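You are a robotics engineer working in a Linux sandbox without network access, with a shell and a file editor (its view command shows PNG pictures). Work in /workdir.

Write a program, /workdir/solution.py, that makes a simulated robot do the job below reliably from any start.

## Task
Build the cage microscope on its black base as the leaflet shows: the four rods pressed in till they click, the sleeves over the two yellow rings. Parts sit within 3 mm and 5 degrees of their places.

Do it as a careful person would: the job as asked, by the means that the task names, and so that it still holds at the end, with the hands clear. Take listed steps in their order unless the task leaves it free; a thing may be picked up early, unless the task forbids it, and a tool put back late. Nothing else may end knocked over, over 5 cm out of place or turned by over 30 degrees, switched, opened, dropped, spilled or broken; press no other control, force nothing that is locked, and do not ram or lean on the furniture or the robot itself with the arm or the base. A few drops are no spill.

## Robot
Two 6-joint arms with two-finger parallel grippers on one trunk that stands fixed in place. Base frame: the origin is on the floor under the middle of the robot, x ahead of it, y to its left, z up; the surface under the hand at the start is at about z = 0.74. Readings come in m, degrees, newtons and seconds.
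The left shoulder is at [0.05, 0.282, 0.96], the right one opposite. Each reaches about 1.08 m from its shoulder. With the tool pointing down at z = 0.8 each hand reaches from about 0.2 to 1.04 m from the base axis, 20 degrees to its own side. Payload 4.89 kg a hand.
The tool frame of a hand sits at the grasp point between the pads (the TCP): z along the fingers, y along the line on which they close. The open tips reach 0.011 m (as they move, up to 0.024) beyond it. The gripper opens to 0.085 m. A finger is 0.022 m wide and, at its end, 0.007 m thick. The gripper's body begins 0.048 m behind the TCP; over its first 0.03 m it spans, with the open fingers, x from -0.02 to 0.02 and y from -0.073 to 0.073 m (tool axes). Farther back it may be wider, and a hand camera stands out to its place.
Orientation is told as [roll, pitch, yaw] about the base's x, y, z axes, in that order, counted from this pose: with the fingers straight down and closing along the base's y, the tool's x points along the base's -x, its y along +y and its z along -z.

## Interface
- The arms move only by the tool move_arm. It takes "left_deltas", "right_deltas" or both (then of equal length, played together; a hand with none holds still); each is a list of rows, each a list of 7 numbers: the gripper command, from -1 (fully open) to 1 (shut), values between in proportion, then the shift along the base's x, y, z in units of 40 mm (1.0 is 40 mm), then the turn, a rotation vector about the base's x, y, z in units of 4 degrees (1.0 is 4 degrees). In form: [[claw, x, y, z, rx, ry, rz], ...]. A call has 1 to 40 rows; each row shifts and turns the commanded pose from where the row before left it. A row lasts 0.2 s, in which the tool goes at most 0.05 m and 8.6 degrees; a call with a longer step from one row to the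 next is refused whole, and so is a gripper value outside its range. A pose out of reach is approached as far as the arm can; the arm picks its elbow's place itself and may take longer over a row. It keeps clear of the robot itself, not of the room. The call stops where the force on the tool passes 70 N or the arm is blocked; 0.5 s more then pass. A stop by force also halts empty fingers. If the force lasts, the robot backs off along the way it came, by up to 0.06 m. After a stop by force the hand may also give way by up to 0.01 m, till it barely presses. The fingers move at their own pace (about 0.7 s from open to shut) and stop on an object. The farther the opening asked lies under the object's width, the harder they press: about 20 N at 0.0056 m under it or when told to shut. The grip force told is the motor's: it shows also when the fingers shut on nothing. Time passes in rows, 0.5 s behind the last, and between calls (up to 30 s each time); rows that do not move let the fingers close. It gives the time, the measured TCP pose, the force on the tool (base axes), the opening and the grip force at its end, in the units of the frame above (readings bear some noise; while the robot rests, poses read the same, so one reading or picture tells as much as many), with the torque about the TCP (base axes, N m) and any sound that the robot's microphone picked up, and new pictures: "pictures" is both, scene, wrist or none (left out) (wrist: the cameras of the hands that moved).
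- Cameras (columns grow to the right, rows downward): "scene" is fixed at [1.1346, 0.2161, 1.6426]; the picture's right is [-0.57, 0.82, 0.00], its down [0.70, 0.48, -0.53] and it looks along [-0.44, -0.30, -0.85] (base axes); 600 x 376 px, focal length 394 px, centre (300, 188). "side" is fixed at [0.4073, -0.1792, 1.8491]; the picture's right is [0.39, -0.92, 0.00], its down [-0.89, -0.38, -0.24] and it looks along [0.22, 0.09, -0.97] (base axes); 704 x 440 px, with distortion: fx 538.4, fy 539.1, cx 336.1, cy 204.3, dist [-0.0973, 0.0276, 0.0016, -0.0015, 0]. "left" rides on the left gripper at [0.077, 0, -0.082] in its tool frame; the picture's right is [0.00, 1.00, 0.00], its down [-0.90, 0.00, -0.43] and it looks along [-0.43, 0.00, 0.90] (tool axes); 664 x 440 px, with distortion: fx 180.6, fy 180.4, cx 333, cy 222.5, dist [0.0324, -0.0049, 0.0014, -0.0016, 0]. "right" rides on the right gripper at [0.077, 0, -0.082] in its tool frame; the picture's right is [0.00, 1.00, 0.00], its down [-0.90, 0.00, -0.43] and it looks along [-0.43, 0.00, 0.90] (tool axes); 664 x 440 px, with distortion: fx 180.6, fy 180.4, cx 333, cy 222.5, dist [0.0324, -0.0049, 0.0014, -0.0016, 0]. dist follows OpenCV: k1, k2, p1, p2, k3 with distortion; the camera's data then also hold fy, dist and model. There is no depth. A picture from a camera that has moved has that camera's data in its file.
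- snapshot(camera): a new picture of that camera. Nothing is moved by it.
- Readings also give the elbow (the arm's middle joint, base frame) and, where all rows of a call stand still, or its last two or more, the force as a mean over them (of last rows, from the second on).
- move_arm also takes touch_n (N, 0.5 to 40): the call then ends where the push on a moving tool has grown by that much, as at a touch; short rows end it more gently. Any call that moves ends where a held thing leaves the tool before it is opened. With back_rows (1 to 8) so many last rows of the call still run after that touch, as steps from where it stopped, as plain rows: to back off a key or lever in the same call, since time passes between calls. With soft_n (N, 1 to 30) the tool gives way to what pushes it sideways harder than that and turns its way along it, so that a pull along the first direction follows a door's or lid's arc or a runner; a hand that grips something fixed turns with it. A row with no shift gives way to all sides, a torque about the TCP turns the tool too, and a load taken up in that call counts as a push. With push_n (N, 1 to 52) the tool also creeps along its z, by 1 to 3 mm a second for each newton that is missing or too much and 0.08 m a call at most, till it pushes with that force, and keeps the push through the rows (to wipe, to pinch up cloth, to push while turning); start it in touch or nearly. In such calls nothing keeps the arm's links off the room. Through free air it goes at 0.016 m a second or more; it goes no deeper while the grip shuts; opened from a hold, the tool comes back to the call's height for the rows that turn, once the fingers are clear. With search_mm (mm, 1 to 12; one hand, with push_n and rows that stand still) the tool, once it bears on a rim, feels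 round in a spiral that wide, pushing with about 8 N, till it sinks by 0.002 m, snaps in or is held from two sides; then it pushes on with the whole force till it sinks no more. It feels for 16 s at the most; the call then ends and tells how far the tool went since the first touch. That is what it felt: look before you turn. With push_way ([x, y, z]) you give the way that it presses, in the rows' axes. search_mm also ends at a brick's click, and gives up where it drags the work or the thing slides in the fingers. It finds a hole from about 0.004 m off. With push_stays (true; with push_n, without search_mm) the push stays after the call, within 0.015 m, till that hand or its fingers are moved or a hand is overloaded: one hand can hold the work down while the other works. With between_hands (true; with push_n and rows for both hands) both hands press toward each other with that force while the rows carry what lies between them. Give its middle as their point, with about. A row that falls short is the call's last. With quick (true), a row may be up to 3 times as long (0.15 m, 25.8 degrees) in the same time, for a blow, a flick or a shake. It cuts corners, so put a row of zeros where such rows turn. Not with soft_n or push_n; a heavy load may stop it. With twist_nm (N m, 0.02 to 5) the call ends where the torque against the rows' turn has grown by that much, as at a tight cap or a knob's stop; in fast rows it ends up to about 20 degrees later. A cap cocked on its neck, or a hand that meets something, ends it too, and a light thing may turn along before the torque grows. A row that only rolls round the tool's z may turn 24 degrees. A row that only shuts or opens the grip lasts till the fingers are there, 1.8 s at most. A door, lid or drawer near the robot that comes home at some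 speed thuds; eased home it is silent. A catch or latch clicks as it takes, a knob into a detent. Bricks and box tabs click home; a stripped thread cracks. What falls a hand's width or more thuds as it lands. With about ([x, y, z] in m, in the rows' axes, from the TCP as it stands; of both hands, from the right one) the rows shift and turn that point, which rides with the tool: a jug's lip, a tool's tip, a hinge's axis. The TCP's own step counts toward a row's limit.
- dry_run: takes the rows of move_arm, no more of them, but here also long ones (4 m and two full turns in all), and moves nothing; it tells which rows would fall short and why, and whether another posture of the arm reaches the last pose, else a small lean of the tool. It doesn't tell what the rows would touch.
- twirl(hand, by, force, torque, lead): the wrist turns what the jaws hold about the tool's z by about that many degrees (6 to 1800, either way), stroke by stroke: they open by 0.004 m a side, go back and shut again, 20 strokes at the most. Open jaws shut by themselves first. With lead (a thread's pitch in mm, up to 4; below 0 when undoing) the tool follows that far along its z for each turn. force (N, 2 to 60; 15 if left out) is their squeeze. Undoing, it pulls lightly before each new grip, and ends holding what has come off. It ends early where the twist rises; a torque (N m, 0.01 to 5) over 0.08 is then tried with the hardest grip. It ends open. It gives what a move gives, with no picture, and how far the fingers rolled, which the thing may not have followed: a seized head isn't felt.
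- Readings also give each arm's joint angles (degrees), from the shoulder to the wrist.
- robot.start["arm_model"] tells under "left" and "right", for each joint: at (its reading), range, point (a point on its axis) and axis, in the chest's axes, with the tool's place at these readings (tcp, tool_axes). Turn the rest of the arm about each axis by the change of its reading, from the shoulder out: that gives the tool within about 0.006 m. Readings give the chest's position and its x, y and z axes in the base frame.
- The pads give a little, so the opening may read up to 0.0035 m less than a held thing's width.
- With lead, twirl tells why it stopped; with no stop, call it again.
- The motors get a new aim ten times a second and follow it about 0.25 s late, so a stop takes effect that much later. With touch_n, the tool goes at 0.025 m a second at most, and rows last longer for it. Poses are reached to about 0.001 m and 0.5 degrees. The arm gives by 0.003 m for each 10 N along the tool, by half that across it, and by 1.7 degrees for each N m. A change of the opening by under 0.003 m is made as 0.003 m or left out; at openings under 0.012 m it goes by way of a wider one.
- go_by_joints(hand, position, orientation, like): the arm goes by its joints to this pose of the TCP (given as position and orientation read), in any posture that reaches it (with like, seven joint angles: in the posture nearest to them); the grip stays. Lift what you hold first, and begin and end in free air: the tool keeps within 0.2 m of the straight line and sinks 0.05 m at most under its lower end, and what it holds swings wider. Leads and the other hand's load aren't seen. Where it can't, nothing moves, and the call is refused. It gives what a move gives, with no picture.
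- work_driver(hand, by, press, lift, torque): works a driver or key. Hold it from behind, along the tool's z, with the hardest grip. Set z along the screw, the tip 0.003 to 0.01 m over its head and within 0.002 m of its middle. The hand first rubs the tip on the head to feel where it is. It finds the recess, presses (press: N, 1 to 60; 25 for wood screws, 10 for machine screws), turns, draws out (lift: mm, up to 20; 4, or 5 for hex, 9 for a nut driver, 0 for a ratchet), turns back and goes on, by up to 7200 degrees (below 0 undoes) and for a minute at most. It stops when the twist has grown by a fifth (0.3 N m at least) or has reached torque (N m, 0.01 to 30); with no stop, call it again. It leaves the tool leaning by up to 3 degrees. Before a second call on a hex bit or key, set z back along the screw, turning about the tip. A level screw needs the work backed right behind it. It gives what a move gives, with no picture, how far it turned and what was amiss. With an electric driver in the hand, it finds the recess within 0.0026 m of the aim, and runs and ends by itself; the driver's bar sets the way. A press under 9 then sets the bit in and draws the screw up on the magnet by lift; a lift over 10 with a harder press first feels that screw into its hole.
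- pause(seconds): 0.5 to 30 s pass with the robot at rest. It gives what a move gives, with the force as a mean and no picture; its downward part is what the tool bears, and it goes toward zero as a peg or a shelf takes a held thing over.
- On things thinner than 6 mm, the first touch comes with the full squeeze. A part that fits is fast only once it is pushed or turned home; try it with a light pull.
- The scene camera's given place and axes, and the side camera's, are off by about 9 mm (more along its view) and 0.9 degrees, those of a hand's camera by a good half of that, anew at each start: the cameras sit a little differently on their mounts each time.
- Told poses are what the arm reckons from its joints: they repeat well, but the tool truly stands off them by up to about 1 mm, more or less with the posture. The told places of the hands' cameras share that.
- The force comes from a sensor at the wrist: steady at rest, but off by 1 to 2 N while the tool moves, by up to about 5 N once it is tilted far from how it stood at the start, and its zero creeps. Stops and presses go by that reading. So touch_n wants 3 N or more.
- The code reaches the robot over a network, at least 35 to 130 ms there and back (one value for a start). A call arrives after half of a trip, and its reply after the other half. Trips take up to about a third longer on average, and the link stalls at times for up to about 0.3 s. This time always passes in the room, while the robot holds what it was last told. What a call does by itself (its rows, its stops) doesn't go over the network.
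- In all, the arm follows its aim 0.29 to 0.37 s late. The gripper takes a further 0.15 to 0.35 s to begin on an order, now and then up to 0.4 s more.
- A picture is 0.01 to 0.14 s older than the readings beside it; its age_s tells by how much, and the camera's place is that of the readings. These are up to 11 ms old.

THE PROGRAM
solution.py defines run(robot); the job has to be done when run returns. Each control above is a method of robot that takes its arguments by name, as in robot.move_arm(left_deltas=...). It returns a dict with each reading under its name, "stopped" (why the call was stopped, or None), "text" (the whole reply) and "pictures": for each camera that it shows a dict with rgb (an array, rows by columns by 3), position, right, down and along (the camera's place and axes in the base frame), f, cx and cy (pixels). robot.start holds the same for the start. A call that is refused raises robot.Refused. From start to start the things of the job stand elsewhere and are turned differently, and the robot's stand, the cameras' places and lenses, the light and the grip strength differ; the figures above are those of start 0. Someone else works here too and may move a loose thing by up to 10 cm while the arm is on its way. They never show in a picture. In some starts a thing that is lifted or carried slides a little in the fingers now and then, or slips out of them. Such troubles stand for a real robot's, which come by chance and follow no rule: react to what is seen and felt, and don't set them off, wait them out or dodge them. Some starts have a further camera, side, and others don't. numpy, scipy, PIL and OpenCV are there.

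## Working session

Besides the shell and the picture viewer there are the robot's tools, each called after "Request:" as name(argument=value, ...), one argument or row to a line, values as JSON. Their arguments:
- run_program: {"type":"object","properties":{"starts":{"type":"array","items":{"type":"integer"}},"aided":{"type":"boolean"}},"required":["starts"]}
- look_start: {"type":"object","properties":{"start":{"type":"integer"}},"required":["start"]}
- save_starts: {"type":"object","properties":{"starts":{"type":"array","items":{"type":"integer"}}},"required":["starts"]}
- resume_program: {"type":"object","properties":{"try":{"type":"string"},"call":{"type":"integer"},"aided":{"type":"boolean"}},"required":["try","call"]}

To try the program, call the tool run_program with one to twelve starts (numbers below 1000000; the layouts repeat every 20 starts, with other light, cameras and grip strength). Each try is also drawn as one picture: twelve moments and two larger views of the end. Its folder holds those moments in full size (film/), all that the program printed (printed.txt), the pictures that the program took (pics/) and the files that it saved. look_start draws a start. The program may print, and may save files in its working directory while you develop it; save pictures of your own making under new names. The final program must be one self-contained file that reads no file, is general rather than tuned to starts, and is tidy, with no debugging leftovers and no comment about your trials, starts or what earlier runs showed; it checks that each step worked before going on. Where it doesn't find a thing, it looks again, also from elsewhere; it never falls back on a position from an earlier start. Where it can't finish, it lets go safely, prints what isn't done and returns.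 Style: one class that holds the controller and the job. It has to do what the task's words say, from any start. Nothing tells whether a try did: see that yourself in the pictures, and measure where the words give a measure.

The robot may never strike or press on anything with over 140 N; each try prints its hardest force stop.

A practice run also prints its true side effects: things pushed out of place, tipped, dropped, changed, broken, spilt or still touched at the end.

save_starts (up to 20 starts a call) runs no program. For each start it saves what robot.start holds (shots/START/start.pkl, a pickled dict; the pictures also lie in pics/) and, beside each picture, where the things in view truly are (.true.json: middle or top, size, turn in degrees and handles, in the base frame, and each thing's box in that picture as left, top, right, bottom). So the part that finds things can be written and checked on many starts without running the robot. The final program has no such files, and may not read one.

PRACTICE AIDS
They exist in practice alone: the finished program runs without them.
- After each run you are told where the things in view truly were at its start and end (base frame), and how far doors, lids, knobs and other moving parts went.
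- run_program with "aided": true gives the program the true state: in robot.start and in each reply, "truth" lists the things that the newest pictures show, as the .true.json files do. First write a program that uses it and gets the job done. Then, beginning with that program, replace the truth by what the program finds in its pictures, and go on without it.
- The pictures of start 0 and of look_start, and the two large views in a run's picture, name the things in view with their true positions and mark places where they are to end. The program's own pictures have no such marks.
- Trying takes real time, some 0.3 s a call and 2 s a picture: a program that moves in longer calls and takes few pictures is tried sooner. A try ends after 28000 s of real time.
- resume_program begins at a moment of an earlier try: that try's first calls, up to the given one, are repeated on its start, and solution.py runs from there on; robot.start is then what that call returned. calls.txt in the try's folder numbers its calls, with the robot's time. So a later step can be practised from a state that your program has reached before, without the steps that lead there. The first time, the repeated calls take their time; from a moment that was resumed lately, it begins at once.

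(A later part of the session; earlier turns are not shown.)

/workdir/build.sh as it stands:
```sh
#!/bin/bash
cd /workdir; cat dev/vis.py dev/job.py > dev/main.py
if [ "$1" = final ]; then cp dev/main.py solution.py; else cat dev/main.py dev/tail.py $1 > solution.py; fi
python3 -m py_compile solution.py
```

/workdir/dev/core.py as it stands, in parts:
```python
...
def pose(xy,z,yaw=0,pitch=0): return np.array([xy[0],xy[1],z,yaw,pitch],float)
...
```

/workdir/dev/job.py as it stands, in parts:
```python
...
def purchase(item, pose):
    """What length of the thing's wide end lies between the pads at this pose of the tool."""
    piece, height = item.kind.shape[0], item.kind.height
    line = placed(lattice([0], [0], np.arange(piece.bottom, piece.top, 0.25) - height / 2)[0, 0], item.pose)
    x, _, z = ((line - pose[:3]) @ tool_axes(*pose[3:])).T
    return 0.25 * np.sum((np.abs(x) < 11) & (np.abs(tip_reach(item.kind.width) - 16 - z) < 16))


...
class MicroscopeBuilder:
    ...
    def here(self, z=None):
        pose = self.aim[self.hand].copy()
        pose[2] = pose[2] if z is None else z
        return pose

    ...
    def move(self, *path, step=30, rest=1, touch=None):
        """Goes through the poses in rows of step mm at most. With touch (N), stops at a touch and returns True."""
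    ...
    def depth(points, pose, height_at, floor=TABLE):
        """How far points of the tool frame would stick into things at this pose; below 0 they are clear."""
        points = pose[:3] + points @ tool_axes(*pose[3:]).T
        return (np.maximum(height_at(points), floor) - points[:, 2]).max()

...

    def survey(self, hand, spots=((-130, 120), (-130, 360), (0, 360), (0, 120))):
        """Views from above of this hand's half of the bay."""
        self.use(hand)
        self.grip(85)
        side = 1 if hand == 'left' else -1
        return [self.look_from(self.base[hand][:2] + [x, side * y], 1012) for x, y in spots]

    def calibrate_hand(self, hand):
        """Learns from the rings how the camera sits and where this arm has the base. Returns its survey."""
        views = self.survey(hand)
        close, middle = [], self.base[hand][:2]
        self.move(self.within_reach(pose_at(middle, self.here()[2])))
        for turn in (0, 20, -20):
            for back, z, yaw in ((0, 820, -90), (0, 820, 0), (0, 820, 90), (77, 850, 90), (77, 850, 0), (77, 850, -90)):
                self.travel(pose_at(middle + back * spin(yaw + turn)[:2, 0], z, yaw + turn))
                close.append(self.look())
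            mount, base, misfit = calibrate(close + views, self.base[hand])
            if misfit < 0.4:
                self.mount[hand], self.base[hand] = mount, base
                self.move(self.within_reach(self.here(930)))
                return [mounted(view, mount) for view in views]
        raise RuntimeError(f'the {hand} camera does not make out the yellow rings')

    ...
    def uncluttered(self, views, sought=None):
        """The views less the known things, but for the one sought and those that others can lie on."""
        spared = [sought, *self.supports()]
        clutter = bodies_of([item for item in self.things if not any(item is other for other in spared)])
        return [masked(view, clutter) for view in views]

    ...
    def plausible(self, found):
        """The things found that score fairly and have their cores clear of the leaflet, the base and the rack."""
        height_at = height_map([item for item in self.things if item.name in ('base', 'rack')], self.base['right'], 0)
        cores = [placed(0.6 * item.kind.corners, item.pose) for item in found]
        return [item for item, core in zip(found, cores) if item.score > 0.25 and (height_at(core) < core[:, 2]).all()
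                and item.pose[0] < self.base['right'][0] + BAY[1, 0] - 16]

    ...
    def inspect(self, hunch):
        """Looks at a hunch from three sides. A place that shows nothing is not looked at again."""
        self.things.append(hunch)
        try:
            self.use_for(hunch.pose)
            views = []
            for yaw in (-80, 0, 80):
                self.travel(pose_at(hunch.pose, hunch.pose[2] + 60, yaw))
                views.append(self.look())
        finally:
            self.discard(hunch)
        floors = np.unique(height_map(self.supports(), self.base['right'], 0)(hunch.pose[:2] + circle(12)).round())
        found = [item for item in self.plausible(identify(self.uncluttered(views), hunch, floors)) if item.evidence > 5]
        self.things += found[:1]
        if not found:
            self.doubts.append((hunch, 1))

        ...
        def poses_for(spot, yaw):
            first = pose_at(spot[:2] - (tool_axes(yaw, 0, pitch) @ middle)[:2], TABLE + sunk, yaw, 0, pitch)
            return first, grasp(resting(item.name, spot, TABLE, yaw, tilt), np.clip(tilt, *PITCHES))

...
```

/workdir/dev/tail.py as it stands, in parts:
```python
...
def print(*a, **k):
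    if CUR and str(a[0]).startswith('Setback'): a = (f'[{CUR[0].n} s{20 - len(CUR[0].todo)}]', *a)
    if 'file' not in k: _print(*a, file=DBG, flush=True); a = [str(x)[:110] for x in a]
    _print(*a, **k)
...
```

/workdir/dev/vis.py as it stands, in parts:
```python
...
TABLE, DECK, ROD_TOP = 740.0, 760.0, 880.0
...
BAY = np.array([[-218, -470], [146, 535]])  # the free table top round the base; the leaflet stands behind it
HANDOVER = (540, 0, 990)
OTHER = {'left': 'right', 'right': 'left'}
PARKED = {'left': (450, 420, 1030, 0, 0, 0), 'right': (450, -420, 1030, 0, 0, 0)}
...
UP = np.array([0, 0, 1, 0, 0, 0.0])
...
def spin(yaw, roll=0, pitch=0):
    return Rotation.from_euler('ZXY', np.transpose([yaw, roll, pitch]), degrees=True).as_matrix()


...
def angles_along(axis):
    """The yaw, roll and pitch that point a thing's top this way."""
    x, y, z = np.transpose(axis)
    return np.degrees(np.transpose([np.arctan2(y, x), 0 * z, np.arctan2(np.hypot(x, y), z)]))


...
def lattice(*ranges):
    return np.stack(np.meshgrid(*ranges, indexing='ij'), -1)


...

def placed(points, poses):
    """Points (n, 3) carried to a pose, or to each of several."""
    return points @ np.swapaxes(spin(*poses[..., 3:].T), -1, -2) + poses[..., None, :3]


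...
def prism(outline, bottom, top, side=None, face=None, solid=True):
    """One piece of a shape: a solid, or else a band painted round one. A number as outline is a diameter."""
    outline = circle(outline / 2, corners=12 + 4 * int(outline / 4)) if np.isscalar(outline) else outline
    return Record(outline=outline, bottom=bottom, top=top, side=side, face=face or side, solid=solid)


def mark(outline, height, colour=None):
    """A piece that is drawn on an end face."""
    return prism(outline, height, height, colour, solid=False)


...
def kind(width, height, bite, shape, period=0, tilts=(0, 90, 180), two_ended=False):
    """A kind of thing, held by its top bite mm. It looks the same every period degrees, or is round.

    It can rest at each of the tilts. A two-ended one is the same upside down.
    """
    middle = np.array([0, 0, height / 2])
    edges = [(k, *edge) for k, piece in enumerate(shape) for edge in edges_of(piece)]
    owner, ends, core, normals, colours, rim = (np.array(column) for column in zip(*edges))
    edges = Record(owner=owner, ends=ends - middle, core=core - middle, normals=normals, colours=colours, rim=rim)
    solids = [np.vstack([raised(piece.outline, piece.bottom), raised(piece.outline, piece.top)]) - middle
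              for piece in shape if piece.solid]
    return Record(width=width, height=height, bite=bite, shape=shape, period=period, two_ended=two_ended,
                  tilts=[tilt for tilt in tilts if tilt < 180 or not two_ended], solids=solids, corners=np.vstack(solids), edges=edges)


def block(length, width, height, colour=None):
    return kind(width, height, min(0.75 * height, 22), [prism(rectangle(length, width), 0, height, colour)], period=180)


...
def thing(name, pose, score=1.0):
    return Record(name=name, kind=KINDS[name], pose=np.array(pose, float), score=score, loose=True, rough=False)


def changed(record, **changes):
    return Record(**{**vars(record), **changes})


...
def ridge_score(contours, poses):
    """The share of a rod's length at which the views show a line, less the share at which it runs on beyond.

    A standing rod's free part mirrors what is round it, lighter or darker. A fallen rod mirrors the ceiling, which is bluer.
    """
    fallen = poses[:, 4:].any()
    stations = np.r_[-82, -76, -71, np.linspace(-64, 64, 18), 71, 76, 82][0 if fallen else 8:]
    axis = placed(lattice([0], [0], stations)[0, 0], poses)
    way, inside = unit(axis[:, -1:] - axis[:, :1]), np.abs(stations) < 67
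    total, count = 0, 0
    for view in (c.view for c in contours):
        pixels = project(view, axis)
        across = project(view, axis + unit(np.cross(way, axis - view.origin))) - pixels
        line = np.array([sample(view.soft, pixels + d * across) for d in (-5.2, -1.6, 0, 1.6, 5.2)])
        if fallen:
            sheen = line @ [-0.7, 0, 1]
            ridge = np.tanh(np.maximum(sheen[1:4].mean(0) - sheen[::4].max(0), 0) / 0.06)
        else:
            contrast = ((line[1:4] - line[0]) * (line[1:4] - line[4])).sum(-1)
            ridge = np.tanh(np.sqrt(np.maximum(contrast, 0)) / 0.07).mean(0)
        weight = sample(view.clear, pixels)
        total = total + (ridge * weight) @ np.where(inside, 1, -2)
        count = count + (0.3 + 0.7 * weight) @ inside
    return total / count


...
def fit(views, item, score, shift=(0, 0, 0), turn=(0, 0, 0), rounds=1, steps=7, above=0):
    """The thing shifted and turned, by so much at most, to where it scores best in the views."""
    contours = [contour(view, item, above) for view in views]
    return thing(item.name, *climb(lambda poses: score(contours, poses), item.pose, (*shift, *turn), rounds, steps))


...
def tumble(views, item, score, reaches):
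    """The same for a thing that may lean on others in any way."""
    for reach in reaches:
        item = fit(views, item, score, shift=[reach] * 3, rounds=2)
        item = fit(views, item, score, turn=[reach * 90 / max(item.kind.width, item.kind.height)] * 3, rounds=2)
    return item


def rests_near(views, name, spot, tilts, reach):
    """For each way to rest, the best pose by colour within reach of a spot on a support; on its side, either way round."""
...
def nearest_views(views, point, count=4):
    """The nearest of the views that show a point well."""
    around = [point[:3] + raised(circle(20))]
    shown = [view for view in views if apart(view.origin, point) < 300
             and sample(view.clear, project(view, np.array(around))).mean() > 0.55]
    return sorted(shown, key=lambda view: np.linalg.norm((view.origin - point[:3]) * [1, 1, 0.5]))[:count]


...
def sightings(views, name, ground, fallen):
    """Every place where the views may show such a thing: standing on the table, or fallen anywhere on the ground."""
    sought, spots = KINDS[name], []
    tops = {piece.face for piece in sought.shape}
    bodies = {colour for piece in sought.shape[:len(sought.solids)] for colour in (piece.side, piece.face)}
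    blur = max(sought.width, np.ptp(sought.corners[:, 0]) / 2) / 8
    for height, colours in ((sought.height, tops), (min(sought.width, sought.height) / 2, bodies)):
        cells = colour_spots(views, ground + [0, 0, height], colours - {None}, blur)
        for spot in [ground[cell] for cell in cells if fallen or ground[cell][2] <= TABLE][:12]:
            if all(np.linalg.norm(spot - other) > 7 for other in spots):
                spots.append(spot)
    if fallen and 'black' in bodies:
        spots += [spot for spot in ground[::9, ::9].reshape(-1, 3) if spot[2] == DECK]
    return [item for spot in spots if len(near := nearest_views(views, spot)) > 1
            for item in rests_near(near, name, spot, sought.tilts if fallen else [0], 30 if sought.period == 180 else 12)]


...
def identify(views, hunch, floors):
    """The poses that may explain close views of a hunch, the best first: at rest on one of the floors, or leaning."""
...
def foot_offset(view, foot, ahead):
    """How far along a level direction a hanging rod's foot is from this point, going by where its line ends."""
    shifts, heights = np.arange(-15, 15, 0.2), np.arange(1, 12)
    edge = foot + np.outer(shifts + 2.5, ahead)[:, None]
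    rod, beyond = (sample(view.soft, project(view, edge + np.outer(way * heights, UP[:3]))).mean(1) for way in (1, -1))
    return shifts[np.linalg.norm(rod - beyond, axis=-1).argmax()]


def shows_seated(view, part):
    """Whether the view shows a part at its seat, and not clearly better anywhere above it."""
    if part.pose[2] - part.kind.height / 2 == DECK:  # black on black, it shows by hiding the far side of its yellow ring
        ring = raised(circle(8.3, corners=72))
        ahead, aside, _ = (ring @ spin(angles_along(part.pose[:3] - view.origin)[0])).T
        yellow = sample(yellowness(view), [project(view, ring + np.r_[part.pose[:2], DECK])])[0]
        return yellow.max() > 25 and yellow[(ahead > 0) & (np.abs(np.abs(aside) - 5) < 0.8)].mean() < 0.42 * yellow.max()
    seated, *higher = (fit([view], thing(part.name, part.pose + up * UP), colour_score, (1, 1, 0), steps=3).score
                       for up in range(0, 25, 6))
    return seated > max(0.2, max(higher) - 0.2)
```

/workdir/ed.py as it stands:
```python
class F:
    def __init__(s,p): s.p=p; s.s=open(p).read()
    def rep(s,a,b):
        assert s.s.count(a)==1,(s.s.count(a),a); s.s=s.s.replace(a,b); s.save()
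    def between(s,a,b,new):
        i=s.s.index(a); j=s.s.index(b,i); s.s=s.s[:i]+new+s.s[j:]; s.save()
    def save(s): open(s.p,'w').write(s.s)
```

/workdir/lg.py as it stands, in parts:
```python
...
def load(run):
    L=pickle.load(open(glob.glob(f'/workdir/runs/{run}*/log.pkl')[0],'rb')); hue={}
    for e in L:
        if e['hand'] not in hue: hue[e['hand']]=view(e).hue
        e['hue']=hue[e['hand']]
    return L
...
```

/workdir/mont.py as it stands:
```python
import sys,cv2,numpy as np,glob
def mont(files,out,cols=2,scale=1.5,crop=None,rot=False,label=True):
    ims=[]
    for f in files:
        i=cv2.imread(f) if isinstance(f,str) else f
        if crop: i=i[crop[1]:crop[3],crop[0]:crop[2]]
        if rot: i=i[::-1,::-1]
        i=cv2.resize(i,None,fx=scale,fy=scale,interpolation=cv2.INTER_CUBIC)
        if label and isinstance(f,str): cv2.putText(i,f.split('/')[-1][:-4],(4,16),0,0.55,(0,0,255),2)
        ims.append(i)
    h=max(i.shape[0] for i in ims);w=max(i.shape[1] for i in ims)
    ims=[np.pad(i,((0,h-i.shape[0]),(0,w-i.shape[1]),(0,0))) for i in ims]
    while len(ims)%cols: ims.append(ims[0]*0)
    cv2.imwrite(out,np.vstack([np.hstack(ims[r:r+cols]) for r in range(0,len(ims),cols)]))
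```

```bash
cd /workdir && cat > q16.py <<'E'
from lg import *
R=pickle.load(open('q15.pkl','rb'))
rows={'T':[], 'F':[], 'M':[]}
for r in R:
    f=[x for x in r['found'] if x[2]>5]
    near=[t for t in r['truth'] if t[0]==r['name'] and np.linalg.norm(t[1]-r['hunch'][:3])<30]
    if not f:
        if near: rows['M'].append((r['name'],r['run'],r['n'],near[0][1],near[0][2]))
        continue
    p,s,e,es,ln=f[0]
    d=min([np.linalg.norm(t[1]-p[:3]) for t in r['truth'] if t[0]==r['name']],default=999)
    other=min(r['truth'],key=lambda t:np.linalg.norm(t[1]-p[:3]))
    rows['T' if d<6 else 'F'].append((r['name'],round(e),round(s,2),round(es,2),round(ln),r['run'][4:],r['n'],round(d,1),(p[:3]-r['base'][:3]).round(),other[0] if np.linalg.norm(other[1]-p[:3])<25 else '-'))
print({k:len(v) for k,v in rows.items()})
seen=set()
for k in 'TF':
    print(k)
    for r in sorted(rows[k],key=lambda r:(r[0],r[1])):
        key=(k,r[0],r[5],tuple((r[8]/8).round()))
        if key in seen or (k=='T' and r[1]>45): continue
        seen.add(key); print('  ',*r)
print('M')
for r in rows['M']:
    key=(r[0],r[1],tuple(r[3]//8))
    if key not in seen: seen.add(key); print('  ',*r)
E
python3 q16.py
```

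```text
{'T': 90, 'F': 25, 'M': 46}
T
   cell 27 0.95 0.16 255 start112 380 0.7 [  54. -140.  -12.] cell
   cell 42 0.94 0.19 257 start105 329 1.3 [-147.   39.  -12.] cell
   cover 27 0.71 0.21 317 start114 509 1.6 [-98.  52. -14.] cover
   eyepiece 38 0.68 0.16 272 start49 454 1.4 [-131.   22.   -6.] eyepiece
   eyepiece 45 0.6 0.23 235 start49 483 1.0 [-125.   19.    0.] eyepiece
   lamp 24 0.4 0.22 362 start112 79 0.7 [-16. -10.  12.] lamp
   lamp 38 0.92 0.21 318 start102 71 0.8 [112. -40.  -9.] lamp
   lamp 42 0.48 0.25 491 start101 72 1.2 [-33. -81.  -7.] lamp
   long sleeve 14 0.36 0.25 227 start112 636 1.3 [-173.  -87.   -2.] long sleeve
   long sleeve 25 0.68 0.21 277 start46 405 0.5 [ 14.  83. -13.] long sleeve
   long sleeve 26 0.7 0.2 280 start46 427 0.1 [ 15.  87. -13.] long sleeve
   long sleeve 36 0.48 0.31 261 start53 359 0.7 [ 18. 222.  -2.] long sleeve
   long sleeve 45 0.54 0.35 242 start105 178 1.1 [-84. 140.  -2.] long sleeve
   long sleeve 45 0.82 0.24 288 start114 503 0.7 [-88.  88. -13.] long sleeve
   objective 29 0.67 0.16 176 start111 780 3.4 [ -25. -209.    4.] objective
   objective 43 0.9 0.16 168 start102 555 0.8 [ -71. -172.   -7.] objective
   objective 45 0.9 0.16 221 start111 809 1.0 [-141. -225.   -7.] objective
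   short sleeve 22 0.63 0.22 189 start113 291 0.3 [-48. -24.   7.] short sleeve
   short sleeve 37 0.86 0.29 157 start50 206 1.4 [-77. -23.  -8.] short sleeve
   short sleeve 43 0.74 0.29 210 start37 191 0.7 [ 89. -75.  -8.] short sleeve
F
   objective 19 0.57 0.15 216 start111 635 6.3 [ -26. -209.    1.] objective
   objective 21 0.47 0.18 377 start111 720 14.3 [ -34. -222.    1.] objective
   objective 24 0.58 0.16 252 start111 761 6.3 [ -23. -214.    5.] objective
   short sleeve 5 0.3 0.18 233 start105 505 56.0 [ -6. -70.   9.] -
   short sleeve 5 0.65 0.16 77 start105 652 22.7 [-22.  -2.   7.] diffuser
   short sleeve 5 0.31 0.17 250 start105 824 47.3 [-3. 61. -3.] -
   short sleeve 5 0.33 0.15 233 start105 1241 54.4 [ -6. -68.   7.] -
   short sleeve 5 0.28 0.16 258 start112 496 49.2 [-6. 67.  7.] -
   short sleeve 5 0.42 0.19 115 start113 462 73.2 [-5. 63. -5.] -
   short sleeve 6 0.32 0.17 170 start105 568 52.1 [-7. 68. -2.] -
   short sleeve 6 0.31 0.16 240 start105 1081 50.4 [-6. 68.  7.] -
   short sleeve 6 0.3 0.17 169 start112 523 51.9 [-7. 68. -2.] -
   short sleeve 6 0.37 0.17 198 start113 407 72.8 [-5. 65.  3.] -
   short sleeve 7 0.51 0.19 126 start105 433 140.5 [-158.   -5.    4.] draw tube
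   short sleeve 7 0.43 0.18 146 start105 1103 53.4 [-5. 67. -7.] -
   short sleeve 7 0.39 0.23 113 start113 441 67.7 [-4. 70. -0.] -
   short sleeve 8 0.45 0.23 110 start105 913 57.1 [ -6. -68.  -3.] -
   short sleeve 8 0.37 0.17 193 start113 320 54.8 [ -7. -67.   7.] -
M
   short sleeve 031_start105 397 [ 595. -100.  772.] 0
   short sleeve 031_start105 403 [ 642. -111.  767.] 90
   short sleeve 031_start105 409 [ 635. -140.  772.] 0
   short sleeve 031_start112 517 [695. -51. 772.] 0
   short sleeve 031_start112 542 [735. -90. 772.] 0
   short sleeve 031_start113 285 [635. -40. 772.] 0
```

```bash
cd /workdir && python3 - <<'E'
from ed import F
j=F('dev/job.py')
j.rep('''        found = [item for item in self.plausible(identify(self.uncluttered(views), hunch, floors)) if item.evidence > 5]
''','''        found = self.plausible(identify(self.uncluttered(views), hunch, floors))
        found = [item for item in found if item.evidence > 10]
''')
E
awk 'length>120 {print FILENAME":"FNR": "$0}' dev/vis.py dev/job.py; python3 -m pyflakes dev/main.py 2>&1 | head
```

```text
dev/vis.py:213:                   tilts=[tilt for tilt in tilts if tilt < 180 or not two_ended], solids=solids, corners=np.vstack(solids), edges=edges)
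dev/vis.py:245:                                      prism(20.4, 6.8, 9.3, 'yellow', solid=False), mark(17.6, 33, 'dark'), mark(10, 33)],
dev/vis.py:504:     A standing rod's free part mirrors what is round it, lighter or darker. A fallen rod mirrors the ceiling, which is bluer.
dev/vis.py:551:     """For each way to rest, the best pose by colour within reach of a spot on a support; on its side, either way round."""
dev/vis.py:599:             for item in rests_near(near, name, spot, sought.tilts if fallen else [0], 30 if sought.period == 180 else 12)]
dev/vis.py:614:             seen = fit([view], thing('rod', np.r_[ends.mean(0), angles_along(ends[1] - ends[0])]), ridge_score, (4, 4, 0))
dev/vis.py:619:                 poses = np.vstack([np.c_[lifted.mean(1) + along * axes, angles_along(axes)] for along in range(-48, 49, 16)])
dev/vis.py:642:         level = [item for z in floors for item in rests_near(views, hunch.name, np.r_[hunch.pose[:2], z], hunch.kind.tilts, 15)]
dev/vis.py:643:         leaning = [tumble(views, tumble(views, item, colour_score, (8, 6, 4)), outline_score, (3, 2, 1)) for item in level]
dev/vis.py:662:     if part.pose[2] - part.kind.height / 2 == DECK:  # black on black, it shows by hiding the far side of its yellow ring
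dev/vis.py:666:         return yellow.max() > 25 and yellow[(ahead > 0) & (np.abs(np.abs(aside) - 5) < 0.8)].mean() < 0.42 * yellow.max()
dev/job.py:22:             yield changed(item, kind=block(*(high - low)), pose=np.r_[spin(yaw) @ (low + high) / 2, yaw, 0, 0], rough=True)
dev/job.py:26:     """The tool's pose for taking a thing by its wide end, or a rod at a station from its middle, clear of its support."""
dev/job.py:74:         ways.append(Record(held=held, pose=pose, gap=round(held.kind.width + 6), trouble=extra + 3 * (askew + abs(shift)), ready=False))
dev/job.py:187:         """How far a pose is out of a hand's range: too far from its shoulder, or too near where the other hand parks."""
dev/job.py:214:             return pose[2] + max(self.depth(hand, pose, height_at) + 12, self.depth(self.load(), pose, height_at) + leeway)
dev/job.py:380:         for spots in (((-130, 120), (-130, 360), (0, 360), (0, 120)), ((-190, 30), (-190, 240), (-60, 450), (50, 240), (50, 30))):
dev/job.py:405:         points = np.vstack([sought.corners + [0, 0, sought.height / 2], lattice([0], [0], np.arange(0, sought.height, 8))[0, 0]])
dev/job.py:457:         self.held = Record(item=item, foot=(foot - position) @ axes * [1, 0, 1], lean=item.pose[5] - pitch, unsure=False)
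dev/job.py:549:         """Turns a rod that is held across the fingers upright, with the tool level, and gives its top to the other hand."""
dev/job.py:596:         """The spot and yaw at which the hand is clear in all poses that poses_for(spot, yaw) gives, and the load in the first."""
dev/job.py:601:             cost = max(self.depth(self.load(), poses[0], height_at) - 3, *(self.depth(points, pose, height_at) - 3 for pose in poses),
dev/job.py:636:         """Gets the held thing's foot into its fit at xy: comes down on the rim, then hops to the likeliest spot left."""
dev/job.py:651:             self.move(*[self.here(over[2])] * 2, detour, over, over, *(over - down * UP for down in (1, 2, 3, 4)), rest=2)
dev/job.py:677:         """Puts the held rod into a hole. A touch on the face beside the hole tells how far it stands out of the fingers."""
python3.13: No module named pyflakes
```

```bash
cd /workdir && python3 - <<'E'
from ed import F
v=F('dev/vis.py')
v.rep('''    return Record(width=width, height=height, bite=bite, shape=shape, period=period, two_ended=two_ended,
                  tilts=[tilt for tilt in tilts if tilt < 180 or not two_ended], solids=solids, corners=np.vstack(solids), edges=edges)
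''','''    tilts = [tilt for tilt in tilts if tilt < 180 or not two_ended]
    return Record(width=width, height=height, bite=bite, shape=shape, period=period, two_ended=two_ended,
                  tilts=tilts, solids=solids, corners=np.vstack(solids), edges=edges)
''')
v.rep('''prism(20.4, 6.8, 9.3, 'yellow', solid=False), mark(17.6, 33, 'dark'), mark(10, 33)],
                      tilts=(0, 79, 180)),''','''prism(20.4, 6.8, 9.3, 'yellow', solid=False),
                                     mark(17.6, 33, 'dark'), mark(10, 33)], tilts=(0, 79, 180)),''')
v.rep('''    A standing rod's free part mirrors what is round it, lighter or darker. A fallen rod mirrors the ceiling, which is bluer.''',
'''    A standing rod mirrors what is round it, lighter or darker. A fallen rod mirrors the ceiling, which is bluer.''')
v.rep('''"""For each way to rest, the best pose by colour within reach of a spot on a support; on its side, either way round."""''',
'''"""For each way to rest, the best pose by colour near a spot on a support; on its side, either way round."""''')
v.rep('''    return [item for spot in spots if len(near := nearest_views(views, spot)) > 1
            for item in rests_near(near, name, spot, sought.tilts if fallen else [0], 30 if sought.period == 180 else 12)]
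''','''    tilts, reach = sought.tilts if fallen else [0], 30 if sought.period == 180 else 12
    return [item for spot in spots if len(near := nearest_views(views, spot)) > 1
            for item in rests_near(near, name, spot, tilts, reach)]
''')
v.rep('''            seen = fit([view], thing('rod', np.r_[ends.mean(0), angles_along(ends[1] - ends[0])]), ridge_score, (4, 4, 0))
''','''            guess = thing('rod', np.r_[ends.mean(0), angles_along(ends[1] - ends[0])])
            seen = fit([view], guess, ridge_score, (4, 4, 0))
''')
v.rep('''                poses = np.vstack([np.c_[lifted.mean(1) + along * axes, angles_along(axes)] for along in range(-48, 49, 16)])
''','''                poses = np.vstack([np.c_[lifted.mean(1) + along * axes, angles_along(axes)]
                                   for along in range(-48, 49, 16)])
''')
v.rep('''        level = [item for z in floors for item in rests_near(views, hunch.name, np.r_[hunch.pose[:2], z], hunch.kind.tilts, 15)]
        leaning = [tumble(views, tumble(views, item, colour_score, (8, 6, 4)), outline_score, (3, 2, 1)) for item in level]
''','''        spots = [np.r_[hunch.pose[:2], z] for z in floors]
        level = [item for spot in spots for item in rests_near(views, hunch.name, spot, hunch.kind.tilts, 15)]
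        leaning = [tumble(views, item, colour_score, (8, 6, 4)) for item in level]
        leaning = [tumble(views, item, outline_score, (3, 2, 1)) for item in leaning]
''')
v.rep('''    """Whether the view shows a part at its seat, and not clearly better anywhere above it."""
    if part.pose[2] - part.kind.height / 2 == DECK:  # black on black, it shows by hiding the far side of its yellow ring
''','''    """Whether the view shows a part at its seat, and not clearly better anywhere above it.

    A black sleeve on the black base shows by hiding the far side of its yellow ring.
    """
    if part.pose[2] - part.kind.height / 2 == DECK:
''')
v.rep('''        return yellow.max() > 25 and yellow[(ahead > 0) & (np.abs(np.abs(aside) - 5) < 0.8)].mean() < 0.42 * yellow.max()
''','''        behind = (ahead > 0) & (np.abs(np.abs(aside) - 5) < 0.8)
        return yellow.max() > 25 and yellow[behind].mean() < 0.42 * yellow.max()
''')
v.rep('''HANDOVER = (540, 0, 990)
''','''# Where the cameras look from, told from the base: for a survey of one half of the bay, and for a second one.
SURVEYS = (((-130, 120), (-130, 360), (0, 360), (0, 120)), ((-190, 30), (-190, 240), (-60, 450), (50, 240), (50, 30)))
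HANDOVER = (540, 0, 990)
''')
j=F('dev/job.py')
j.rep('''            yield changed(item, kind=block(*(high - low)), pose=np.r_[spin(yaw) @ (low + high) / 2, yaw, 0, 0], rough=True)
''','''            pose = np.r_[spin(yaw) @ (low + high) / 2, yaw, 0, 0]
            yield changed(item, kind=block(*(high - low)), pose=pose, rough=True)
''')
j.rep('''"""The tool's pose for taking a thing by its wide end, or a rod at a station from its middle, clear of its support."""''',
'''"""The tool's pose, clear of the support, to take a thing by its wide end or a rod so far from its middle."""''')
j.rep('''        ways.append(Record(held=held, pose=pose, gap=round(held.kind.width + 6), trouble=extra + 3 * (askew + abs(shift)), ready=False))
''','''        trouble = extra + 3 * (askew + abs(shift))
        ways.append(Record(held=held, pose=pose, gap=round(held.kind.width + 6), trouble=trouble, ready=False))
''')
j.rep('''"""How far a pose is out of a hand's range: too far from its shoulder, or too near where the other hand parks."""''',
'''"""How far a pose is out of a hand's range: too far from its shoulder, or too near the parked other hand."""''')
j.rep('''            return pose[2] + max(self.depth(hand, pose, height_at) + 12, self.depth(self.load(), pose, height_at) + leeway)
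''','''            sunk = max(self.depth(hand, pose, height_at) + 12, self.depth(self.load(), pose, height_at) + leeway)
            return pose[2] + sunk
''')
j.rep('''        for spots in (((-130, 120), (-130, 360), (0, 360), (0, 120)), ((-190, 30), (-190, 240), (-60, 450), (50, 240), (50, 30))):
''','''        for spots in SURVEYS:
''')
j.rep("def survey(self, hand, spots=((-130, 120), (-130, 360), (0, 360), (0, 120))):","def survey(self, hand, spots):")
j.rep("views = self.survey(hand)\n","views = self.survey(hand, SURVEYS[0])\n")
j.rep('''        points = np.vstack([sought.corners + [0, 0, sought.height / 2], lattice([0], [0], np.arange(0, sought.height, 8))[0, 0]])
''','''        points = np.vstack([sought.corners + [0, 0, sought.height / 2], upright(np.arange(0, sought.height, 8))])
''')
j.rep("placed(lattice([0], [0], np.arange(piece.bottom, piece.top, 0.25) - height / 2)[0, 0], item.pose)","placed(upright(np.arange(piece.bottom, piece.top, 0.25) - height / 2), item.pose)")
v.rep("placed(lattice([0], [0], stations)[0, 0], poses)","placed(upright(stations), poses)")
v.rep('''def placed(points, poses):''','''def upright(heights):
    """Points on the z axis."""
    return np.outer(heights, UP[:3])


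def placed(points, poses):''')
v.rep("edge + np.outer(way * heights, UP[:3])","edge + upright(way * heights)")
j.rep('''        self.held = Record(item=item, foot=(foot - position) @ axes * [1, 0, 1], lean=item.pose[5] - pitch, unsure=False)
''','''        foot = (foot - position) @ axes * [1, 0, 1]
        self.held = Record(item=item, foot=foot, lean=item.pose[5] - pitch, unsure=False)
''')
j.rep('''"""Turns a rod that is held across the fingers upright, with the tool level, and gives its top to the other hand."""''',
'''"""Turns a rod that is held across the fingers upright and gives its top to the other hand."""''')
j.rep('''"""The spot and yaw at which the hand is clear in all poses that poses_for(spot, yaw) gives, and the load in the first."""''',
'''"""The spot and yaw with room for the hand in all of poses_for(spot, yaw), and for its load in the first."""''')
j.rep('''            cost = max(self.depth(self.load(), poses[0], height_at) - 3, *(self.depth(points, pose, height_at) - 3 for pose in poses),
''','''            cost = max(self.depth(self.load(), poses[0], height_at) - 3,
                       *(self.depth(points, pose, height_at) - 3 for pose in poses),
''')
j.rep('''"""Gets the held thing's foot into its fit at xy: comes down on the rim, then hops to the likeliest spot left."""''',
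'''"""Gets the held thing's foot into its fit: comes down on the rim, then hops to the likeliest spot left."""''')
j.rep('''            self.move(*[self.here(over[2])] * 2, detour, over, over, *(over - down * UP for down in (1, 2, 3, 4)), rest=2)
''','''            descent = [over - down * UP for down in (0, 0, 1, 2, 3, 4)]
            self.move(*[self.here(over[2])] * 2, detour, *descent, rest=2)
''')
j.rep('''"""Puts the held rod into a hole. A touch on the face beside the hole tells how far it stands out of the fingers."""''',
'''"""Puts the held rod into a hole. A touch beside the hole tells how far it stands out of the fingers."""''')
E
awk 'length>120 {print FILENAME":"FNR": "$0}' dev/vis.py dev/job.py; ./build.sh; export OMP_NUM_THREADS=1; python3 - <<'E'
import ast,re
src=open('/workdir/dev/main.py').read(); t=ast.parse(src)
names=[n.name for n in ast.walk(t) if isinstance(n,(ast.FunctionDef,))]+[x.id for n in t.body if isinstance(n,ast.Assign) for tg in n.targets for x in ast.walk(tg) if isinstance(x,ast.Name)]
print([n for n in names if len(re.findall(r'\b'+n+r'\b',src))<2])
import sys; sys.path.insert(0,'/workdir/dev'); import main
E
```

```text
['__init__']
```

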